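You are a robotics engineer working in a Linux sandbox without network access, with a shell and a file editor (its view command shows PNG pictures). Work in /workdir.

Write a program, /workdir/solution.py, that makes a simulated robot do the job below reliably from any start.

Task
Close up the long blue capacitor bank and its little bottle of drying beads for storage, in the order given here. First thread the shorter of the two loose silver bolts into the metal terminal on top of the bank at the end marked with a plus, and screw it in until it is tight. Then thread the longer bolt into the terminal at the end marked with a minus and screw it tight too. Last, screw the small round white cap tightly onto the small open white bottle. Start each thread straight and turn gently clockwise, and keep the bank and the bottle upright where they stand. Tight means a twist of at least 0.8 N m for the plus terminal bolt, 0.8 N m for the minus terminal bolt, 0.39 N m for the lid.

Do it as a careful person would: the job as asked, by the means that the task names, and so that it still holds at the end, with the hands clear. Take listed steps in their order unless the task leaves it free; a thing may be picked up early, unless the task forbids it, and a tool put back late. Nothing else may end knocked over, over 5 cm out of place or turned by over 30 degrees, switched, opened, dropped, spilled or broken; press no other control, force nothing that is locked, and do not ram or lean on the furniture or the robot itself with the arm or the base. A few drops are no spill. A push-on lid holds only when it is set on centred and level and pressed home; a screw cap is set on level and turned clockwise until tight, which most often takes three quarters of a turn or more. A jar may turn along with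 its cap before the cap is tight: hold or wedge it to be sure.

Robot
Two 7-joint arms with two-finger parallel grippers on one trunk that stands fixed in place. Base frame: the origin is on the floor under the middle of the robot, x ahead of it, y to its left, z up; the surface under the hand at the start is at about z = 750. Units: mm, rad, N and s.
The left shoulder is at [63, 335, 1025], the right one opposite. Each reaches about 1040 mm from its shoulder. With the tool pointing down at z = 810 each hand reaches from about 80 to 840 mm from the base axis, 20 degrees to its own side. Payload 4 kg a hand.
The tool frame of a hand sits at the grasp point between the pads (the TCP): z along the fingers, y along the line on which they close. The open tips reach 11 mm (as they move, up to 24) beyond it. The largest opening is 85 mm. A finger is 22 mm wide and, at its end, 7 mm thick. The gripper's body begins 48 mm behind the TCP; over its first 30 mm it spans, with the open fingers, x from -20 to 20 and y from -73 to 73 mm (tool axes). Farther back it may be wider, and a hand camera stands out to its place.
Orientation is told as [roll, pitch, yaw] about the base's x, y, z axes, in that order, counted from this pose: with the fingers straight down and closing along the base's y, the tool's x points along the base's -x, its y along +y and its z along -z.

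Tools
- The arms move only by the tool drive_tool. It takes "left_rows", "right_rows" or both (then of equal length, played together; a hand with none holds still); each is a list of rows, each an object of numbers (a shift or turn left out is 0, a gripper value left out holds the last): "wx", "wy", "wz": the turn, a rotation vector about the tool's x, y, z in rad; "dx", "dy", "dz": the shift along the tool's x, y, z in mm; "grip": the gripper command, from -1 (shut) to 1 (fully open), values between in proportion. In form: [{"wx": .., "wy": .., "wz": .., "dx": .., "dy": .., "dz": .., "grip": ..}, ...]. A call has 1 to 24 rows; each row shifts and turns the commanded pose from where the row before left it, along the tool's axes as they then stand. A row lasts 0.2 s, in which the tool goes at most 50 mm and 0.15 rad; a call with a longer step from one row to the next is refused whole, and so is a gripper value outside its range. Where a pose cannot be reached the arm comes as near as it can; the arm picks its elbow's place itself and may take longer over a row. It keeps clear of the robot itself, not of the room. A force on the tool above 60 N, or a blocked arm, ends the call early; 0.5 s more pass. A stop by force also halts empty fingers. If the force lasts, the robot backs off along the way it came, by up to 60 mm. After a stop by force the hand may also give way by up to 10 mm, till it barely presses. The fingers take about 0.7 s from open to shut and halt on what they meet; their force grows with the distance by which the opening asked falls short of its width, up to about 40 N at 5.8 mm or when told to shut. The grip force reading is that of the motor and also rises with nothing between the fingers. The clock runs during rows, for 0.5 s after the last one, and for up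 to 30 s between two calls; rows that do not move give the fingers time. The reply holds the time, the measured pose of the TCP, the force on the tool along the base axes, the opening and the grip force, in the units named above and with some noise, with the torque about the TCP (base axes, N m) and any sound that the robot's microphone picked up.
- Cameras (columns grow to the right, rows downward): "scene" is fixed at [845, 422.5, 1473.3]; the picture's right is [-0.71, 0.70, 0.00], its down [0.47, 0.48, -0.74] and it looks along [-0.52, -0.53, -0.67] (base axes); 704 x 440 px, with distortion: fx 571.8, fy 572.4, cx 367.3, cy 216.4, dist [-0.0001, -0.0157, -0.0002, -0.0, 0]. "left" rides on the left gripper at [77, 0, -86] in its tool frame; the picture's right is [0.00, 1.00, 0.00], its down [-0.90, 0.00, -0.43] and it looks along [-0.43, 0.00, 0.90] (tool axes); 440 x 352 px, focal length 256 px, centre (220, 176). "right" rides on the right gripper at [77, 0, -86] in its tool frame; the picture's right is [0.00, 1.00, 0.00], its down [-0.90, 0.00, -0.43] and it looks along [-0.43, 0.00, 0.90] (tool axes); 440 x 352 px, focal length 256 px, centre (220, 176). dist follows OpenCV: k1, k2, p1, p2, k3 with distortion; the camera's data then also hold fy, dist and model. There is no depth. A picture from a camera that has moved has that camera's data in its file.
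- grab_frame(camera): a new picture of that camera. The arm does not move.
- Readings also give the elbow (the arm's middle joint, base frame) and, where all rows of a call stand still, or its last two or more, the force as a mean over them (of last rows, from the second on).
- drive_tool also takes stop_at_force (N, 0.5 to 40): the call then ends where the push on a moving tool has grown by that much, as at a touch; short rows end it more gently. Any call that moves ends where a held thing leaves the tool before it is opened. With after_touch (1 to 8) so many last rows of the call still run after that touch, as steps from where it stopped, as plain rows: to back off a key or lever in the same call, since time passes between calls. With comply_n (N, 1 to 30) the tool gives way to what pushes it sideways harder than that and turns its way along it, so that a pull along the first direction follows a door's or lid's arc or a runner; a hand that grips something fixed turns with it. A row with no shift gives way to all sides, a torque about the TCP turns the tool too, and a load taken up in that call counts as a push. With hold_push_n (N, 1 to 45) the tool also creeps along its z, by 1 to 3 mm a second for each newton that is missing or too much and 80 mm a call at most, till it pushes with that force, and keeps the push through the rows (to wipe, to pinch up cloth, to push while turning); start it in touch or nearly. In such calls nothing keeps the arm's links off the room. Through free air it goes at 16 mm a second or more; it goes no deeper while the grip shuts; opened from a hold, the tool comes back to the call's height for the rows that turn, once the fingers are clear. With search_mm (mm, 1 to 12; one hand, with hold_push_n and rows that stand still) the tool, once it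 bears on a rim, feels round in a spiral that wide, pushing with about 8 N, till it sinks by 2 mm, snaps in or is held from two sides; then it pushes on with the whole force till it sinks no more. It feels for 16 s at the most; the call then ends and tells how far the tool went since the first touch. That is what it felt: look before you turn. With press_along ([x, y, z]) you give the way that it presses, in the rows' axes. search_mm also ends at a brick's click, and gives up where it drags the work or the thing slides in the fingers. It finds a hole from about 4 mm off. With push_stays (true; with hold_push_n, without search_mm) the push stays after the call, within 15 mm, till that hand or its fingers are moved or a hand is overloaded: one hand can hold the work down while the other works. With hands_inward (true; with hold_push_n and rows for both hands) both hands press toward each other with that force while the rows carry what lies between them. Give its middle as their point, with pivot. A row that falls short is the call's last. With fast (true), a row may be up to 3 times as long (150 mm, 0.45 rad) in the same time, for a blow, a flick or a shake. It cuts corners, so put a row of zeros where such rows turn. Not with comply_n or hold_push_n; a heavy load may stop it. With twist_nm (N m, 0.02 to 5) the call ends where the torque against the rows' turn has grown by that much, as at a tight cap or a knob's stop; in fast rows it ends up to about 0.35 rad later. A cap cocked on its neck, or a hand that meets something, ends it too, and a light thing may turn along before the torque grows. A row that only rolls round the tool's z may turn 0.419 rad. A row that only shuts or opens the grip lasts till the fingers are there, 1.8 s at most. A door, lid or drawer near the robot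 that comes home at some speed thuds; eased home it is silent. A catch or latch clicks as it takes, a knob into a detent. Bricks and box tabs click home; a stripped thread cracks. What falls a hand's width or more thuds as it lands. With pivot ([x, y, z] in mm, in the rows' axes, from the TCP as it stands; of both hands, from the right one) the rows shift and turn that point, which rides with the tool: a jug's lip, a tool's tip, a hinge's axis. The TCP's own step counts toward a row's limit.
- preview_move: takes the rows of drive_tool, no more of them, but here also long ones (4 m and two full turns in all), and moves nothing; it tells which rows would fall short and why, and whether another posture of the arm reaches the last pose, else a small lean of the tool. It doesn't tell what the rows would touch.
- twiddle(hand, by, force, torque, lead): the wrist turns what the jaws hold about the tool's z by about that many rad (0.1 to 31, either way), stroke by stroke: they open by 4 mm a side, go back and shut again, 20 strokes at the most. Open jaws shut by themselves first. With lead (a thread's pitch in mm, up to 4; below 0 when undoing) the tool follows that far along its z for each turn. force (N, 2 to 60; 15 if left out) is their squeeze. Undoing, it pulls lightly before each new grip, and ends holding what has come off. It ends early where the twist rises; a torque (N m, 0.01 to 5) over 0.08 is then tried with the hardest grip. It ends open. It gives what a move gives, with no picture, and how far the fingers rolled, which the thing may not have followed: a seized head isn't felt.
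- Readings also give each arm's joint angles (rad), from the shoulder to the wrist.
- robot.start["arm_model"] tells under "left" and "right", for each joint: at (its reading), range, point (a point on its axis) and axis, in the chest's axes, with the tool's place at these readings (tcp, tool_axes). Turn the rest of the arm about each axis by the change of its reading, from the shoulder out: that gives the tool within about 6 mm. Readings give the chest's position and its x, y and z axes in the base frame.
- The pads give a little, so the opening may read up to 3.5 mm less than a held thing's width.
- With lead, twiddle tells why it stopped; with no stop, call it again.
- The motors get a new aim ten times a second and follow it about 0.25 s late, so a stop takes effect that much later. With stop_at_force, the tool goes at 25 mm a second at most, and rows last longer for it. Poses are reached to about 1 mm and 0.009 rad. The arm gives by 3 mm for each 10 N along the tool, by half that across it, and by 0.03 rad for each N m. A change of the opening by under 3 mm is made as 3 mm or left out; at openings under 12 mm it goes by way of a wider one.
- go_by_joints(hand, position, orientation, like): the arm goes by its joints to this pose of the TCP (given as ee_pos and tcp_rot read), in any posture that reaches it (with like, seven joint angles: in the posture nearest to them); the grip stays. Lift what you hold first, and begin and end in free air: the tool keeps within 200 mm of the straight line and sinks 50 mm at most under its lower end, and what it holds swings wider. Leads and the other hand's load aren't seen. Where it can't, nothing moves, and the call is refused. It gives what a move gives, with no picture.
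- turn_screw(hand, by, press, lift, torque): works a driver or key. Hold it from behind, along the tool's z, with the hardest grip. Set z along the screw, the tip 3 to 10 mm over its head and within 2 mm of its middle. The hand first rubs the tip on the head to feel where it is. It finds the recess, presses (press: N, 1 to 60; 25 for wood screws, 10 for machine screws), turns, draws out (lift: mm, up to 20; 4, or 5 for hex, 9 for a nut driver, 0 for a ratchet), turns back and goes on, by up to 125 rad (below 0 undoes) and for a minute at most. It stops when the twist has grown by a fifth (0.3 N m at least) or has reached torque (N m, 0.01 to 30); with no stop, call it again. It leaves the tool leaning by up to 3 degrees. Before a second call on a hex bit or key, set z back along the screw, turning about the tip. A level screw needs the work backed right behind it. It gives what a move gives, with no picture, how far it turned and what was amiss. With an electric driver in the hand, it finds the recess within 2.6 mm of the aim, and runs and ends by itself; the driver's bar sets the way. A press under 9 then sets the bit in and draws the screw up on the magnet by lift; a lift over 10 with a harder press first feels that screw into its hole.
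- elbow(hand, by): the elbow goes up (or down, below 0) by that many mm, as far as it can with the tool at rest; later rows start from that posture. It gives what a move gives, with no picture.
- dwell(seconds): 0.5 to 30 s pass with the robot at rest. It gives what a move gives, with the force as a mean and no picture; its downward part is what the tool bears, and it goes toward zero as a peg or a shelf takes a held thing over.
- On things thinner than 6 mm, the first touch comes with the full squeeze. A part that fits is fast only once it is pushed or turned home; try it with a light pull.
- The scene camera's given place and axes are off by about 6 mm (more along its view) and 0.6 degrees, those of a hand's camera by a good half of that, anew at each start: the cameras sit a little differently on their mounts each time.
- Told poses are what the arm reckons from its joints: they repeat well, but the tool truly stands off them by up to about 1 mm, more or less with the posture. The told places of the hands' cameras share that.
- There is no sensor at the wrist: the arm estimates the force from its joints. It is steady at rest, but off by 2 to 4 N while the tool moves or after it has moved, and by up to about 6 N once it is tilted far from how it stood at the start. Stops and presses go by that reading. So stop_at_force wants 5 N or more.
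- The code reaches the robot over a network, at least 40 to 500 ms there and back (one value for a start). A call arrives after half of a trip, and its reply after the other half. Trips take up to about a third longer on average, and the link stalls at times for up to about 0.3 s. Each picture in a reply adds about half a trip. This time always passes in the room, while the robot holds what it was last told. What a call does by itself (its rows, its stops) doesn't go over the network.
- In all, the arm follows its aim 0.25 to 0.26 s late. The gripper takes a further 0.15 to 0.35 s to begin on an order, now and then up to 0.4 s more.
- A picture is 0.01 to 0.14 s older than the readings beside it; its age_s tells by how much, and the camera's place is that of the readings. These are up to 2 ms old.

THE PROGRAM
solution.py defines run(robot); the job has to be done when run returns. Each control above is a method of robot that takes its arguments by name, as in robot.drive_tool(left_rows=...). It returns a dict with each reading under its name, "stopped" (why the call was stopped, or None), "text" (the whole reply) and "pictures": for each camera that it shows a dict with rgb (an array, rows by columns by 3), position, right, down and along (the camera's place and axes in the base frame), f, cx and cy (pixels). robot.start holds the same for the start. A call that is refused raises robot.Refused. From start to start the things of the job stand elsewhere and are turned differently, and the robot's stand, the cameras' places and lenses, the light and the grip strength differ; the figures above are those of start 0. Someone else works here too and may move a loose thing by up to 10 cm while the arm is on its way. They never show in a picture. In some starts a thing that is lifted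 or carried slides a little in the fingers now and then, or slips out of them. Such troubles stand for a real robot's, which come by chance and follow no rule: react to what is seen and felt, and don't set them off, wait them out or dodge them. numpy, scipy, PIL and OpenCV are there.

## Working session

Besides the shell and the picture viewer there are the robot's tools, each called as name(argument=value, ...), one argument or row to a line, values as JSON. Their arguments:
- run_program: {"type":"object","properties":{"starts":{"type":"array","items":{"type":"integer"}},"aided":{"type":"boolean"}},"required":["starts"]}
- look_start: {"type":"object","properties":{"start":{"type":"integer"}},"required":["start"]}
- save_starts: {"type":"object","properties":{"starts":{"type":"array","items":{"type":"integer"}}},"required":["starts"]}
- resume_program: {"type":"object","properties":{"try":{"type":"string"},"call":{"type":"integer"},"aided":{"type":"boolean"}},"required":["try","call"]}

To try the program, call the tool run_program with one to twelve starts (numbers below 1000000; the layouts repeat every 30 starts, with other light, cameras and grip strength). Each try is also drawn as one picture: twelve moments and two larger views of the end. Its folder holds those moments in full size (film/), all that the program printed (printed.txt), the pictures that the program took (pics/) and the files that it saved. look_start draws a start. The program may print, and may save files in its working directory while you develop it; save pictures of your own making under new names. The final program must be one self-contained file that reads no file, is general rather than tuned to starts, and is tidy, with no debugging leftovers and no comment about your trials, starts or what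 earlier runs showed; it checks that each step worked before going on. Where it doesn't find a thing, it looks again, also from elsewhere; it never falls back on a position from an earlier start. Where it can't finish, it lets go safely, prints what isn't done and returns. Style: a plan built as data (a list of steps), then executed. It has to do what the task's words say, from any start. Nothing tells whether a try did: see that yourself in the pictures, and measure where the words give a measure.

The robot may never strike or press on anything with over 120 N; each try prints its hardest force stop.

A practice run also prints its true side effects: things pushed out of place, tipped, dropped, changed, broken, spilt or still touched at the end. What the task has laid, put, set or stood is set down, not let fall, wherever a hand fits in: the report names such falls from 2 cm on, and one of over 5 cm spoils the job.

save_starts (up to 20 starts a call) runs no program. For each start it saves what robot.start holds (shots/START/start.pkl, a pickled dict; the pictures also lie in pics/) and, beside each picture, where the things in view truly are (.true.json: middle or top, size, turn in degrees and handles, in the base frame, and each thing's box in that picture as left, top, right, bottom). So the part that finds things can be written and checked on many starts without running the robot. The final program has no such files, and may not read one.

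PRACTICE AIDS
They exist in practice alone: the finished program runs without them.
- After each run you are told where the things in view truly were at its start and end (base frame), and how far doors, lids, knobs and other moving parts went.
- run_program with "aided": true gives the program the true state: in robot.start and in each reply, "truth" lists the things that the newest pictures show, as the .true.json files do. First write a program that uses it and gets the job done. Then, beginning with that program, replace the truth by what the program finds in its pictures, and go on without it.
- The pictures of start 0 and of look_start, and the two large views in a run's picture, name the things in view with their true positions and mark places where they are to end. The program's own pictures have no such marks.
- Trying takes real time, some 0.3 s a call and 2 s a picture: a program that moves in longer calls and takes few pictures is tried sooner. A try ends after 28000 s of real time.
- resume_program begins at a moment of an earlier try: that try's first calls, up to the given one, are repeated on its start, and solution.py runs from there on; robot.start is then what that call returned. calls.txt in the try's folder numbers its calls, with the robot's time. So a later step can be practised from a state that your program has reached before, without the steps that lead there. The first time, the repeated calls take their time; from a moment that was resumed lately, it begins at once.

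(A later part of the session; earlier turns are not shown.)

```bash
cd /workdir/runs; for s in 192 196 212 217; do echo == $s; grep -E "pushed|swing|truth|touch slid|SETBACK|pulled|turned" 046_start$s/log.txt | cut -c1-210 | head -50; done
```

```text
== 192
SETBACK the right hand was stopped in row 6 (right hand): the force on the tool changed by as much as was asked; the commanded pose now lies on the row's line, as far along as the tool got
pushed 17.98
      truth minus terminal bolt [437.0, 113.0, 950.0] -161.0 15
  touch slid -5.9 [438.9, 117.9, 948.1] yaw [-0.29, 0.0, -119.29] F [-3.3, 0.3, 1.1] T [-0.01, -0.45, 0.15] 16.8 stopped in row 24 (l []
  swing 3.67 3.67
      truth minus terminal bolt [435.0, 110.0, 922.0] -157.0 15
  turned [439.1, 119.6, 948.0] yaw [-0.29, -0.11, 60.5] F [-3.1, -1.1, 5.9] T [0.23, -0.22, 0.07] 16.8  []
  pulled [438.9, 119.9, 955.2] yaw [-0.29, 0.0, 60.79] F [-1.9, -0.6, 0.5] T [0.18, -0.3, 0.12] 16.8  []
  touch slid 0.5 [439.6, 118.5, 948.6] yaw [3.38, -3.5, -119.18] F [-2.5, 0.4, 0.6] T [-0.04, -0.4, 0.24] 16.8 stopped in row 16 (l []
  swing -14.21 -5.5
      truth minus terminal bolt [437.0, 110.0, 922.0] -155.0 15
  touch slid 6.1 [439.5, 119.6, 954.7] yaw [-1.89, 10.49, -119.69] F [-1.4, 0.6, 0.2] T [0.05, -0.26, 0.25] 16.8 stopped in row 10 (l []
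  swing -0.92 0.0
      truth minus terminal bolt [439.0, 118.0, 927.0] -154.0 0
  turned [438.0, 117.1, 954.3] yaw [-1.89, 10.2, 60.39] F [-4.9, 0.5, 4.2] T [0.36, -0.43, 0.28] 16.8  []
  pulled [437.9, 115.4, 956.3] yaw [-1.83, 10.2, 60.39] F [-2.5, -3.7, -17.3] T [0.48, -0.4, 0.2] 16.8  []
      truth silica gel bottle [462.0, 423.0, 782.0] 165.0 0
      truth lid [462.0, 423.0, 814.0] 172.0 0
== 196
pushed 9.8
      truth plus terminal bolt [586.0, 79.0, 943.0] -173.0 13
  touch slid -0.2 [582.0, 86.6, 937.5] yaw [0.23, 0.0, -50.99] F [0.3, 0.3, 0.8] T [-0.06, -0.02, -0.02] 16.9 stopped in row 23 (r []
  swing -16.04 1.38
      truth plus terminal bolt [584.0, 82.0, 919.0] -173.0 13
  touch slid 0.6 [580.9, 87.8, 938.0] yaw [1.2, 15.7, -95.91] F [1.0, -0.6, 0.9] T [0.16, 0.21, 0.03] 16.9 stopped in row 21 (r []
  swing -4.13 0.46
      truth plus terminal bolt [581.0, 86.0, 919.0] 141.0 0
  turned [581.3, 87.3, 937.0] yaw [0.92, 15.93, 174.41] F [-0.3, 0.8, 5.1] T [0.23, 0.23, -0.03] 16.9  []
  pulled [581.3, 87.2, 937.0] yaw [1.2, 15.41, 174.41] F [2.2, 3.7, -6.0] T [0.2, 0.19, -0.1] 16.9  []
pushed 17.86
      truth minus terminal bolt [597.0, -245.0, 950.0] 141.0 16
SETBACK the right hand met nothing on its way down
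      truth silica gel bottle [462.0, 498.0, 782.0] -72.0 0
      truth lid [462.0, 498.0, 814.0] 141.0 0
      truth black box lid [626.0, -534.0, 813.0] 105.0 0
      truth disc case lid [628.0, -540.0, 760.0] None None
== 212
pushed 12.75
      truth plus terminal bolt [569.0, 111.0, 944.0] 180.0 15
  touch slid -1.1 [573.6, 117.4, 936.6] yaw [0.17, 34.49, -142.61] F [-0.9, 0.4, -1.0] T [0.01, -0.13, 0.03] 16.7 stopped in row 22 (l []
  swing 21.08 -4.58
      truth plus terminal bolt [571.0, 114.0, 919.0] 179.0 15
SETBACK the left hand met nothing on its way down
pushed 8.93
      truth minus terminal bolt [498.0, -211.0, 950.0] 163.0 7
  touch slid -0.3 [496.4, -199.8, 953.2] yaw [-0.17, -0.17, -72.71] F [-1.1, 2.0, 1.7] T [-0.33, -0.15, 0.08] 16.7 stopped in row 21 (r []
  swing -10.08 0.46
      truth minus terminal bolt [497.0, -205.0, 927.0] 163.0 8
  touch slid 0.1 [496.4, -200.2, 953.4] yaw [0.52, 10.31, -73.22] F [-2.7, 2.3, 0.3] T [-0.06, -0.25, 0.21] 16.7 stopped in row 19 (r []
  swing -0.92 0.0
      truth minus terminal bolt [497.0, -201.0, 927.0] 163.0 0
  turned [496.8, -202.4, 952.9] yaw [0.57, 10.49, 107.2] F [-1.3, 2.1, 5.7] T [-0.2, -0.08, 0.0] 16.7  []
  pulled [495.6, -202.4, 952.7] yaw [0.8, 10.49, 107.26] F [1.3, 3.9, -10.0] T [-0.08, -0.27, -0.08] 16.7  []
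      truth silica gel bottle [546.0, 227.0, 782.0] -113.0 0
      truth lid [546.0, 227.0, 814.0] 102.0 0
      truth black box lid [676.0, -534.0, 813.0] 105.0 0
      truth disc case lid [678.0, -540.0, 760.0] None None
== 217
SETBACK the right hand was stopped in row 6 (right hand): the force on the tool changed by as much as was asked; the commanded pose now lies on the row's line, as far along as the tool got
pushed 16.68
      truth minus terminal bolt [349.0, -183.0, 951.0] 159.0 15
  touch slid -6.2 [346.5, -176.4, 947.4] yaw [0.0, 0.0, -61.48] F [-1.4, -0.4, -1.3] T [0.1, -0.32, 0.14] 16.4 stopped in row 23 (r []
  swing -14.21 -0.0
      truth minus terminal bolt [350.0, -184.0, 922.0] 159.0 15
  touch slid 5.5 [346.5, -174.2, 953.1] yaw [0.06, 13.81, -61.31] F [-0.9, -1.3, -0.5] T [0.12, -0.33, 0.02] 16.0 stopped in row 12 (r []
  swing -0.0 4.13
      truth minus terminal bolt [344.0, -177.0, 927.0] 159.0 7
  turned [348.1, -180.6, 951.8] yaw [0.0, 13.41, 118.49] F [-2.4, -2.1, 6.9] T [0.15, -0.13, 0.08] 16.0  []
  pulled [348.2, -180.5, 957.9] yaw [0.0, 13.46, 118.6] F [1.0, 0.2, -1.8] T [0.09, -0.1, -0.17] 16.0  []
  touch slid -7.1 [345.7, -176.4, 946.0] yaw [4.53, 14.73, -60.39] F [-0.3, -1.0, -0.5] T [0.11, -0.24, 0.13] 16.0 stopped in row 24 (r []
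  swing -1.38 -0.0
      truth minus terminal bolt [347.0, -185.0, 922.0] 161.0 15
  turned [348.1, -177.6, 945.7] yaw [4.41, 15.01, 119.4] F [-1.0, -1.3, 5.5] T [-0.09, -0.05, -0.04] 16.0  []
  pulled [348.5, -178.7, 952.5] yaw [4.41, 15.01, 119.52] F [-0.9, 0.5, -3.1] T [0.06, -0.34, -0.06] 16.0  []
  touch slid -0.4 [347.5, -174.9, 945.6] yaw [4.13, 14.09, -60.56] F [-0.8, -0.5, -0.3] T [0.06, -0.21, 0.07] 16.0 stopped in row 19 (r []
  swing -0.46 0.92
      truth minus terminal bolt [350.0, -186.0, 922.0] 162.0 19
  turned [351.6, -179.8, 943.7] yaw [4.13, 14.09, 119.69] F [-0.3, -0.4, 2.8] T [-0.06, 0.03, 0.01] 16.8  []
  pulled [350.7, -178.9, 950.6] yaw [4.13, 14.09, 119.69] F [0.8, 0.8, -2.2] T [0.0, 0.07, -0.21] 16.8  []
  touch slid -1.6 [347.2, -173.0, 944.0] yaw [4.01, 14.21, -60.79] F [-1.1, -0.2, -1.7] T [0.08, -0.34, 0.0] 16.8 stopped in row 20 (r []
  swing -2.75 4.13
      truth minus terminal bolt [350.0, -186.0, 923.0] 162.0 25
  turned [347.2, -175.9, 919.8] yaw [3.72, 14.32, 119.18] F [-4.9, 1.4, 2.0] T [0.1, -0.26, 0.01] 16.4  []
  pulled [348.4, -177.5, 925.9] yaw [3.78, 14.38, 119.29] F [-0.4, 1.1, -2.8] T [-0.14, -0.23, -0.09] 16.4  []
SETBACK the right hand met nothing on its way down
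      truth silica gel bottle [301.0, 322.0, 782.0] 157.0 0
      truth lid [301.0, 322.0, 814.0] 128.0 0
      truth black box lid [626.0, -634.0, 813.0] 105.0 0
      truth disc case lid [628.0, -640.0, 760.0] None None
```

```bash
cd /workdir/dev; cat p_head.py p_see.py p_fit.py p_find.py
```

```text
"""Screw two bolts into a capacitor bank and a cap onto a bottle. Units: mm, rad, N, N m."""
import collections
import contextlib
import dataclasses
import functools
import operator

import cv2
import numpy as np
from scipy.optimize import least_squares
from scipy.spatial.transform import Rotation

TABLE, NEAR_EDGE = 750.0, 130.0
BANK_TOP, BANK_RADIUS, SIGN_INWARD = TABLE + 140.0, 31.0, 49.0
TERMINAL_Z, TERMINAL_RADIUS, TERMINAL_SPAN = TABLE + 143.0, 11.0, 326.0
BOLT_LENGTH = {"short bolt": 52.0, "long bolt": 68.0}
WASHER_UP, WASHER_RADIUS, FLANGE_DOWN, FLANGE_RADIUS = 9.3, 14.0, 7.0, 8.6
PITCH, THREAD_DEPTH, THREAD_TURNS = 1.25, 8.0, 6.1
SEAT_Z = TERMINAL_Z + WASHER_UP - THREAD_DEPTH
CAP_HEIGHT, CAP_RADIUS = 12.0, 15.3
MOUTH_Z, MOUTH_AXES, BOTTLE_AXES = TABLE + 64.0, (10.5, 7.0), (20.5, 14.0)
NECK_AXES, CAPPED_Z = (12.0, 8.7), MOUTH_Z + 6.5

FINGERTIP, PAD_HALF_WIDTH, WRIST_BACK, CAMERA = 23.5, 11.0, 310.0, np.array([77.0, 0.0, -86.0])
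STRETCH, FARTHEST_LOOK, SLANT, STEEP = (258.0, 728.0), 640.0, 0.65, 0.2
BACK_OFF, SWING_HEIGHT = 70.0, TABLE + 310.0
BOLT_TWIST, CAP_TWIST, TRIES = 0.8, 0.39, 5
OUTLOOKS = ([(490, 420, 0), (330, 280, -90), (440, 230, 0), (600, 170, 0), (400, -20, -90)],
            [(490, -330, 0), (330, -280, 90), (440, -200, 0), (600, -130, 0), (400, -60, 90)])
TRUNK = [(np.array([x, y, 0.0]),) * 2 + (50.0, top) for x, y, top in [(20, 0, 2000), (60, 330, 1025), (60, -330, 1025)]]
UP = np.array([0.0, 0.0, 1.0])
QUARTER = np.pi / 2
by_score = operator.itemgetter(0)


class Setback(Exception):
    """A step did not work out; it may be tried again."""


class OutOfReach(Setback):
    """An arm fell short of a pose."""


class Hopeless(Setback):
    """A step cannot be done from where the robot stands."""


def turn(vector):
    return Rotation.from_rotvec(vector).as_matrix()


def turn_of(matrix):
    return Rotation.from_matrix(matrix).as_rotvec()


def heading(angle):
    angle = np.asarray(angle, float)
    return np.stack([np.cos(angle), np.sin(angle), 0 * angle], -1)


def bearing(vector):
    return np.arctan2(vector[..., 1], vector[..., 0])


def at_height(point, z):
    return np.array([point[0], point[1], z], float)


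def apart(a, b):
    return np.hypot(a[0] - b[0], a[1] - b[1])


def wrap(angle):
    return (angle + np.pi) % (2 * np.pi) - np.pi


def ramp(value, zero, one):
    return np.clip((value - zero) / (one - zero), 0, 1)


def unit(vector):
    return vector / np.linalg.norm(vector)


def rigid(matrix):
    u, _, vt = np.linalg.svd(np.array(matrix, float))
    return u @ vt


def pointing(angle, dip=QUARTER):
    """Tool axes that point along a bearing, dip below level, with the camera above or ahead."""
    x = np.sin(dip) * heading(angle) + np.cos(dip) * UP
    z = np.cos(dip) * heading(angle) - np.sin(dip) * UP
    return np.stack([x, np.cross(z, x), z], -1)


class View:
    """A hand camera's picture; error is that camera's mounting error in its own axes."""

    def __init__(self, picture, error=np.zeros(6)):
        self.picture = picture
        self.rgb = np.asarray(picture["rgb"], np.float32)
        axes = rigid([picture["right"], picture["down"], picture["along"]])
        self.place = np.array(picture["position"], float) + error[:3] @ axes
        self.axes = turn(error[3:]) @ axes
        self.focal, self.middle = picture["f"], np.array([picture["cx"], picture["cy"]])

    def project(self, points):
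        local = (points - self.place) @ self.axes.T
        return local[..., :2] / np.maximum(local[..., 2:], 1.0) * self.focal + self.middle

    def on_plane(self, pixel, z):
        return self.behind(self.place + np.append((pixel - self.middle) / self.focal, 1.0) @ self.axes, z)

    def behind(self, points, z):
        """Where the lines of sight through points meet the level z."""
        rays = points - self.place
        return self.place + rays * (z - self.place[2]) / rays[..., 2:]

    def sees(self, points, margin=2):
        pixels = self.project(points)
        return ((pixels > margin) & (pixels < np.array(self.rgb.shape[1::-1]) - 1 - margin)).all(-1)

    def colours(self, points):
        pixels = self.project(points).astype(np.float32)
        found = cv2.remap(self.rgb, pixels, None, cv2.INTER_CUBIC, borderMode=cv2.BORDER_REPLICATE)
        return found.clip(0, 255)

    def pixel_size(self, point):
        return np.linalg.norm(point - self.place) / self.focal


class Patch:
    """A view redrawn as from straight above, true to scale at the height of centre."""

    def __init__(self, view, centre, half, step):
        self.step = step
        span = np.arange(-round(half / step), round(half / step) + 1) * step
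        self.points = np.dstack([*np.meshgrid(span, span), np.zeros((len(span),) * 2)]) + centre
        self.rgb, self.seen = view.colours(self.points), view.sees(self.points)
        self.grey = self.rgb.mean(-1) + 4
        self.pixel = max(view.pixel_size(at_height(view.place, centre[2])), 0.8)
        tone = cv2.GaussianBlur(np.sqrt(self.rgb + 4), (0, 0), max(0.6 * self.pixel / step, 0.7))
        down, right = np.gradient(tone, step / self.pixel, axis=(0, 1))
        slope = right + 1j * down
        power, direction = (abs(slope) ** 2).sum(-1), (slope ** 2).sum(-1) * self.seen
        strongest = cv2.dilate(power, np.ones((2 * round(self.pixel / step) + 1,) * 2))
        self.edges, self.grain, self.busy = direction / (strongest + 0.04), direction / (power + 0.01), power / (power + 0.15)

    def follows(self, a, b, angle):
        t = np.linspace(0, 2 * np.pi, 256, endpoint=False)
        rim = (a * np.cos(t) + 1j * b * np.sin(t)) * np.exp(1j * angle) / self.step
        normal = np.exp(2j * (angle + np.arctan2(a * np.sin(t), b * np.cos(t))))
        half = int(a / self.step) + 1
        kernel = np.zeros((2 * half + 1,) * 2, np.complex64)
        np.add.at(kernel, (np.rint(rim.imag).astype(int) + half, np.rint(rim.real).astype(int) + half), normal / len(t))
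        return sum(cv2.filter2D(part(self.edges).astype(np.float32), -1, part(kernel).copy()) for part in (np.real, np.imag))

    def outline(self, a, b=None, angle=0.0):
        """How well an edge follows an ellipse about each point, and none runs just outside it."""
        b, gap = b or a, 2.5 * self.pixel
        return self.follows(a, b, angle) - 0.7 * self.follows(a + gap, b + gap, angle).clip(0)

    def mean(self, values, outer, inner=-1.0):
        span = np.arange(-int(outer / self.step), int(outer / self.step) + 1) * self.step
        radius = np.hypot(*np.meshgrid(span, span))
        kernel = ((radius <= outer) & (radius > inner)).astype(np.float32)
        return cv2.filter2D(values.astype(np.float32), -1, kernel / kernel.sum())

    def roughness(self, outer, inner=-1.0):
        mean = self.mean(self.grey, outer, inner)
        return np.sqrt(np.maximum(self.mean(self.grey ** 2, outer, inner) / mean ** 2 - 1, 0))

    def blue(self):
        return self.rgb[..., 2] > 1.25 * self.rgb[..., :2].max(-1) + 4

    def plain(self):
        return self.rgb.min(-1) + 12 > 0.45 * self.rgb.max(-1)

    def peaks(self, score, least):
        size = 2 * int(12 / self.step) + 1
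        top = (score > least) & (score >= cv2.dilate(score, np.ones((size, size), np.uint8)))
        return sorted(zip(score[top], self.points[top]), key=by_score, reverse=True)


def on_table(patch):
    return ramp(patch.mean(patch.plain() & (patch.grey > 0.3 * np.median(patch.grey)), 27, 18), 0.5, 0.8)


def terminal_score(layer, z=TERMINAL_Z, radius=TERMINAL_RADIUS):
    patch = layer(z)
    blue = patch.blue()
    return (patch.outline(radius) * ramp(patch.mean(blue, radius + 15, radius + 3), 0.1, 0.35)
            * ramp(patch.mean(blue, 9), 0.7, 0.3))


def bolt_score(layer):
    foot, flanges = layer(TABLE + WASHER_UP), []
    for length in BOLT_LENGTH.values():
        head = layer(TABLE + length - 6)
        flanges.append(cv2.dilate(head.outline(FLANGE_RADIUS), np.ones((3, 3))).clip(0)
                       * ramp(head.roughness(8), 0.03, 0.08) * ramp(head.mean(head.plain(), 8), 0.5, 0.8))
    return np.sqrt(foot.outline(WASHER_RADIUS).clip(0) * np.max(flanges, 0)) * on_table(foot)


def cap_score(layer, z=TABLE + CAP_HEIGHT):
    patch = layer(z)
    lighter = patch.mean(patch.grey, 12) / patch.mean(patch.grey, 21, 17)
    return (patch.outline(CAP_RADIUS) * ramp(patch.roughness(11), 0.13, 0.07) * on_table(patch)
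            * patch.mean(patch.plain(), 12) * ramp(lighter, 0.85, 1.0))


def mouth_score(layer):
    patch = layer(MOUTH_Z)
    oval = np.max([patch.outline(*MOUTH_AXES, angle) for angle in np.arange(8) * np.pi / 8], 0)
    darker = patch.mean(patch.grey, 5) / patch.mean(patch.grey, 15, 11.5)
    return (oval * ramp(darker, 0.6, 0.35) * ramp(patch.roughness(16, 12), 0.45, 0.25)
            * ramp(patch.mean(patch.plain(), 16, 11), 0.6, 0.9))


KINDS = {
    "terminal": (terminal_score, TERMINAL_Z),
    "washer": (lambda layer: terminal_score(layer, SEAT_Z + 2, WASHER_RADIUS), SEAT_Z + 2),
    "bolt": (bolt_score, TABLE + WASHER_UP),
    "cap": (cap_score, TABLE + CAP_HEIGHT),
    "bottle": (mouth_score, MOUTH_Z),
    "capped bottle": (lambda layer: cap_score(layer, CAPPED_Z), CAPPED_Z),
}

def fit_outline(view, guess, search, a, b=None):
    """Centre and quality of the level circle or ellipse near guess; the arc toward the camera does not count."""
    patch = Patch(view, guess, search + a + 6, 0.4)
    near = np.linalg.norm(patch.points - guess, axis=-1) <= search
    angles = np.arange(12) * np.pi / 12 if b else [0.0]
    scores = np.array([patch.outline(a, b, angle) * near for angle in angles])
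    best = np.unravel_index(scores.argmax(), scores.shape)
    centre, angle, grown = patch.points[best[1:]].copy(), angles[best[0]], 0.0
    t = np.linspace(0, 2 * np.pi, 120, endpoint=False)
    for reach in (1.8, 1.2):
        rim = np.c_[a * np.cos(t), (b or a) * np.sin(t), 0 * t] @ turn(angle * UP).T
        normal = heading(angle + np.arctan2(a * np.sin(t), (b or a) * np.cos(t)))
        offsets = grown + np.linspace(-reach, reach, 41) * patch.pixel
        profile = view.colours(centre + rim[:, None] + normal[:, None] * offsets[:, None])
        slope = np.linalg.norm(np.gradient(cv2.GaussianBlur(profile, (0, 0), 3, sigmaY=1), axis=1), axis=-1)
        edge = slope.argmax(1)
        hidden = normal @ (view.place - centre) > 0.12 * (view.place[2] - centre[2]) + 0.25 * apart(view.place, centre)
        used = (edge > 3) & (edge < 37) & ~hidden
        if used.sum() < 20:
            return centre, 0.0
        model = np.c_[normal[:, :2], np.ones(len(t)), np.cross(rim, normal)[:, 2]][used]
        prior = np.array([0.0, 0.0, 1.0, 1.0])
        fit = least_squares(lambda x: np.r_[model @ x - offsets[edge[used]], prior * x],
                            np.zeros(4), loss="cauchy", f_scale=0.2 * patch.pixel)
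        centre[:2] += fit.x[:2]
        grown, angle = fit.x[2], angle + fit.x[3]
    agreeing = (abs(fit.fun[:-4]) < 0.35 * patch.pixel).sum() / (~hidden).sum()
    return centre, agreeing * ramp(scores.max(), 0.1, 0.25)


def sight(view, what, guess, search, *half_axes):
    """Centre of a round or oval thing that should be near guess."""
    centre, quality = fit_outline(view, guess, search, *half_axes)
    say("  sight", what, centre, "off", (centre - guess)[:2], quality)  #D
    if quality < 0.3:
        raise Setback(f"the {what} is not where it was")
    return centre


def mount_error(views, centres):
    """The camera's mounting error from several sightings of one point, and the misfit left."""
    pixels = [view.project(centre) for view, centre in zip(views, centres)]

    def misfit(x):
        seen = [View(view.picture, x[:6]).on_plane(pixel, centres[0][2])[:2] for view, pixel in zip(views, pixels)]
        return np.r_[np.ravel(seen - x[6:]), x[:3] / 25, x[3:6] / 0.05]

    fit = least_squares(misfit, np.r_[np.zeros(6), centres[0][:2]], loss="soft_l1", f_scale=0.3, x_scale="jac")
    return fit.x[:6], at_height(fit.x[6:], centres[0][2]), abs(fit.fun[:-6]).max()


def score_map(view, kind, centre, half, step):
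    score, height = KINDS[kind]
    layer = functools.lru_cache(None)(lambda z: Patch(view, at_height(centre, z), half, step))
    return layer(height), score(layer)


def support(views, kind, point):
    """How much the better two of the three steepest views of point show such a thing there."""
    views = sorted((view for view in views if view.sees(point, 10)), key=lambda view: apart(view.place, point) / (view.place - point)[2])
    scores = [0.0, 0.0]
    for view in views[:3]:
        patch, score = score_map(view, kind, point, 45, 1.0)
        scores.append(score[np.linalg.norm(patch.points - point, axis=-1) < 7].max())
    return np.mean(sorted(scores)[-2:])


def spots(views, kind):
    """Places where some view shows what may be such a thing."""
    peaks, places = [], []
    for view in views:
        patch, score = score_map(view, kind, view.on_plane(view.middle, TABLE), 380, 1.25)
        peaks += patch.peaks(score, 0.12)[:4]
    for _, place in sorted(peaks, key=by_score, reverse=True):
        if place[0] > NEAR_EDGE and all(apart(place, other) > 12 for other in places):
            places.append(place)
    return places


def candidates(views, kind):
    """Support and place of each spot, best first."""
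    return sorted(((support(views, kind, place), place) for place in spots(views, kind)), key=by_score, reverse=True)


def bolt_shape(axis, length):
    """Rim points of a bolt's shank, washer, nut, flange and head, from its middle; axis runs from tip to head."""
    across, t = unit(np.cross(axis, [0.3, 0.1, 1.0])), np.arange(24)[:, None] * np.pi / 12
    rim = np.cos(t) * across + np.sin(t) * np.cross(axis, across)
    sizes = [(0, length - 7, 4), (WASHER_UP - 1.6, WASHER_UP, WASHER_RADIUS), (10, 18, 7),
             (length - 8, length - 6, FLANGE_RADIUS), (length - 6, length - 0.5, 7)]
    return np.array([np.r_[low * axis + radius * rim, high * axis + radius * rim] for low, high, radius in sizes]) - length / 2 * axis


def bolt_postures(length, upright):
    """Height of a bolt's middle over what it rests on, and its possible axes: on its tip, or lying on washer and flange."""
    if upright:
        return length / 2, [UP]
    slope = np.arctan2(WASHER_RADIUS - FLANGE_RADIUS, length - FLANGE_DOWN - WASHER_UP)
    axes = np.cos(slope) * heading(np.arange(36) * np.pi / 18) - np.sin(slope) * UP
    return FLANGE_RADIUS + (length / 2 - FLANGE_DOWN) * np.sin(slope), axes


def correlate(image, kernel):
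    return cv2.matchTemplate(np.asarray(image, np.float32), np.asarray(kernel, np.float32), cv2.TM_CCORR)


def silhouette_match(view, middle, shapes, search):
    """For each shape and each level shift of it: how well edges follow its outline, and how much of it is in sight."""
    flats = (view.behind(middle + shapes, middle[2]) - middle)[..., :2]
    half, found = int(abs(flats).max()) + 9, []
    patch = Patch(view, middle, half + search, 1.0)
    bank = cv2.morphologyEx(patch.blue().astype(np.uint8), cv2.MORPH_OPEN, np.ones((5, 5)))
    free = (1 - cv2.dilate(bank, np.ones((7, 7))) * (middle[2] < BANK_TOP)) * patch.seen
    for flat in flats:
        mask = np.zeros((4 * half + 2,) * 2, np.uint8)
        for corners in np.rint((flat + half + 0.25) * 32).astype(np.int32):
            cv2.fillConvexPoly(mask, cv2.convexHull(corners), 1, shift=4)
        mask = cv2.resize(mask.astype(np.float32), None, fx=0.5, fy=0.5, interpolation=cv2.INTER_AREA)
        down, right = np.gradient(cv2.GaussianBlur(mask, (0, 0), 0.7))
        rim = np.hypot(down, right)
        outline = (right + 1j * down) ** 2 / (rim + 1e-6) / rim.sum()
        band = abs(cv2.distanceTransform((mask < 0.5).astype(np.uint8), cv2.DIST_L2, 3) - 2.5 * patch.pixel - 3) < 2
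        edges = cv2.dilate(sum(correlate(part(patch.grain) * free, part(outline)) for part in (np.real, np.imag)), np.ones((3, 3)))
        found.append((edges - 0.5 * correlate(patch.busy * free, band / band.sum()), correlate(free, rim / rim.sum())))
    return np.swapaxes(found, 0, 1)


def shape_match(views, foot, height, shapes, search):
    """How much the views show one of the shapes at a height over a point near foot; then that point, and which shape."""
    middle, total, weights = foot + height * UP, np.zeros((len(shapes),) + (2 * search + 1,) * 2), 0.3
    for view in views:
        if view.sees(middle, 20) and apart(view.place, middle) < 1.5 * (view.place[2] - foot[2]):
            match, in_sight = silhouette_match(view, middle, shapes, search)
            weight = in_sight * min(1.0, 1.2 / view.pixel_size(middle)) ** 2
            total, weights = total + weight * match, weights + weight * in_sight
    score = total / weights
    best, y, x = np.unravel_index(score.argmax(), score.shape)
    rows, columns = np.indices(score.shape[1:]) - search
    crest = ramp(score[best], score.max() - 0.1, score.max()) * (np.hypot(rows + search - y, columns + search - x) < 4)
    return score.max(), foot + [np.average(columns, weights=crest), np.average(rows, weights=crest), 0], best


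def bolt_match(views, foot, length, upright=True, search=8):
    """How much the views show a bolt of that length near foot; then the point under its middle, and its axis."""
    height, axes = bolt_postures(length, upright)
    score, foot, best = shape_match(views, foot, height, np.array([bolt_shape(axis, length) for axis in axes]), search)
    return score, foot, axes[best]


def bottle_match(views, place, capped):
    """How much the views show the bottle near place; then its mouth, and the bearing of its long axis."""
    angles, rim = np.arange(20) * np.pi / 20, heading(np.arange(24) * np.pi / 12)
    neck = (CAP_RADIUS, CAP_RADIUS) if capped else NECK_AXES
    parts = [[(0, BOTTLE_AXES), (45, BOTTLE_AXES), (56, (16.0, 13.5))], [(56, neck), (60, neck), (70 if capped else 64, neck)]]
    shape = np.array([np.vstack([rim * [*half_axes, 0] + (z - 32) * UP for z, half_axes in part]) for part in parts])
    score, foot, best = shape_match(views, at_height(place, TABLE), 32, np.array([shape @ turn(angle * UP).T for angle in angles]), 8)
    return score, at_height(foot, MOUTH_Z), angles[best]


def bolt_swing(view, flange, span, forward):
    """The turn by which a bolt that is held at its flange has left the upright, told by the near rim of its washer."""
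    ahead, aside = np.mgrid[-60:61, -25:26].reshape(2, -1, 1) * 0.008
    swings, washer = ahead * np.cross(forward, UP) + aside * forward, flange - span * UP
    rim = (WASHER_RADIUS * heading(bearing(forward) + np.linspace(-1.5, 1.5, 31)) - span * UP) @ np.swapaxes(turn(swings), 1, 2)
    patch = Patch(view, washer, 60, 0.4)
    flat = (view.behind(flange + rim, washer[2]) - patch.points[0, 0]) / patch.step
    cells = np.rint(flat).astype(int).clip(0, len(patch.points) - 1)
    normal = 1j * np.gradient(flat[..., 0] + 1j * flat[..., 1], axis=1)
    match = (patch.edges[cells[..., 1], cells[..., 0]] * (abs(normal) / normal) ** 2).real.mean(1)
    return swings[(match - 0.15 * np.linalg.norm(swings, axis=1)).argmax()]


def cross_bar(views, terminal, other):
    """How dark the cross bar of the sign beside a terminal is, as a share of its long bar."""
    along = unit(at_height(other - terminal, 0))
    span = np.arange(-24, 25) * 0.5
    grid = at_height(terminal, BANK_TOP) + (SIGN_INWARD + span[None, :, None]) * along + span[:, None, None] * np.cross(UP, along)
    bar = np.zeros((23, 23))
    for columns in (slice(1, 8), slice(15, 22)):
        bar[10:13, columns], bar[5:8, columns], bar[15:18, columns] = -2, 1, 1
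    sums = np.zeros(2)
    for view in views:
        tone = np.log(view.colours(grid)[..., 2] + 10)
        tone = np.minimum(tone, np.median(tone) + 0.1)
        long_bar, cross = correlate(tone, bar), correlate(tone, bar.T)
        best = (long_bar + 0.5 * cross.clip(0)).argmax()
        sums += cross.flat[best], long_bar.flat[best]
    return sums[0] / max(sums[1], 4.0)


def other_things(views, bare):
    """Points of the table, 20 mm apart, that no view shows bare; the table is bare round the point bare."""
    free = seen = np.uint8(0)
    for view in views:
        patch = Patch(view, np.array([560.0, 0.0, TABLE]), 760, 2.5)
        points = patch.points
        near = patch.seen & (np.linalg.norm(points - view.place, axis=-1) < 620)
        calm = near & (patch.mean(patch.busy, 5) < 0.25) & patch.plain()
        if calm.sum() > 100:
            shade = np.log((cv2.blur(patch.rgb, (3, 3)) + 8) / (np.median(patch.rgb[calm], 0) + 8))
            alike = calm & (abs(shade - shade[..., 1:2]).max(-1) < 0.22) & (shade[..., 1] > -0.9)
            free = free | cv2.morphologyEx(alike.astype(np.uint8), cv2.MORPH_OPEN, np.ones((7, 7)))
            seen = seen | near
    if not free.any():
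        return np.zeros((0, 3))
    labels = cv2.connectedComponents(free)[1]
    around = labels[(free > 0) & (np.linalg.norm(points - bare, axis=-1) < 100)]
    if not len(around):
        return np.zeros((0, 3))
    table, hull = (labels == np.bincount(around).argmax()).astype(np.uint8), np.zeros_like(free)
    cv2.fillConvexPoly(hull, cv2.convexHull(cv2.findNonZero(table)), 1)
    things = cv2.morphologyEx(cv2.erode(hull, np.ones((13, 13))) & seen & (1 - table), cv2.MORPH_OPEN, np.ones((9, 9)))
    return points[::8, ::8][(things - cv2.erode(things, np.ones((17, 17))))[::8, ::8] > 0]
```

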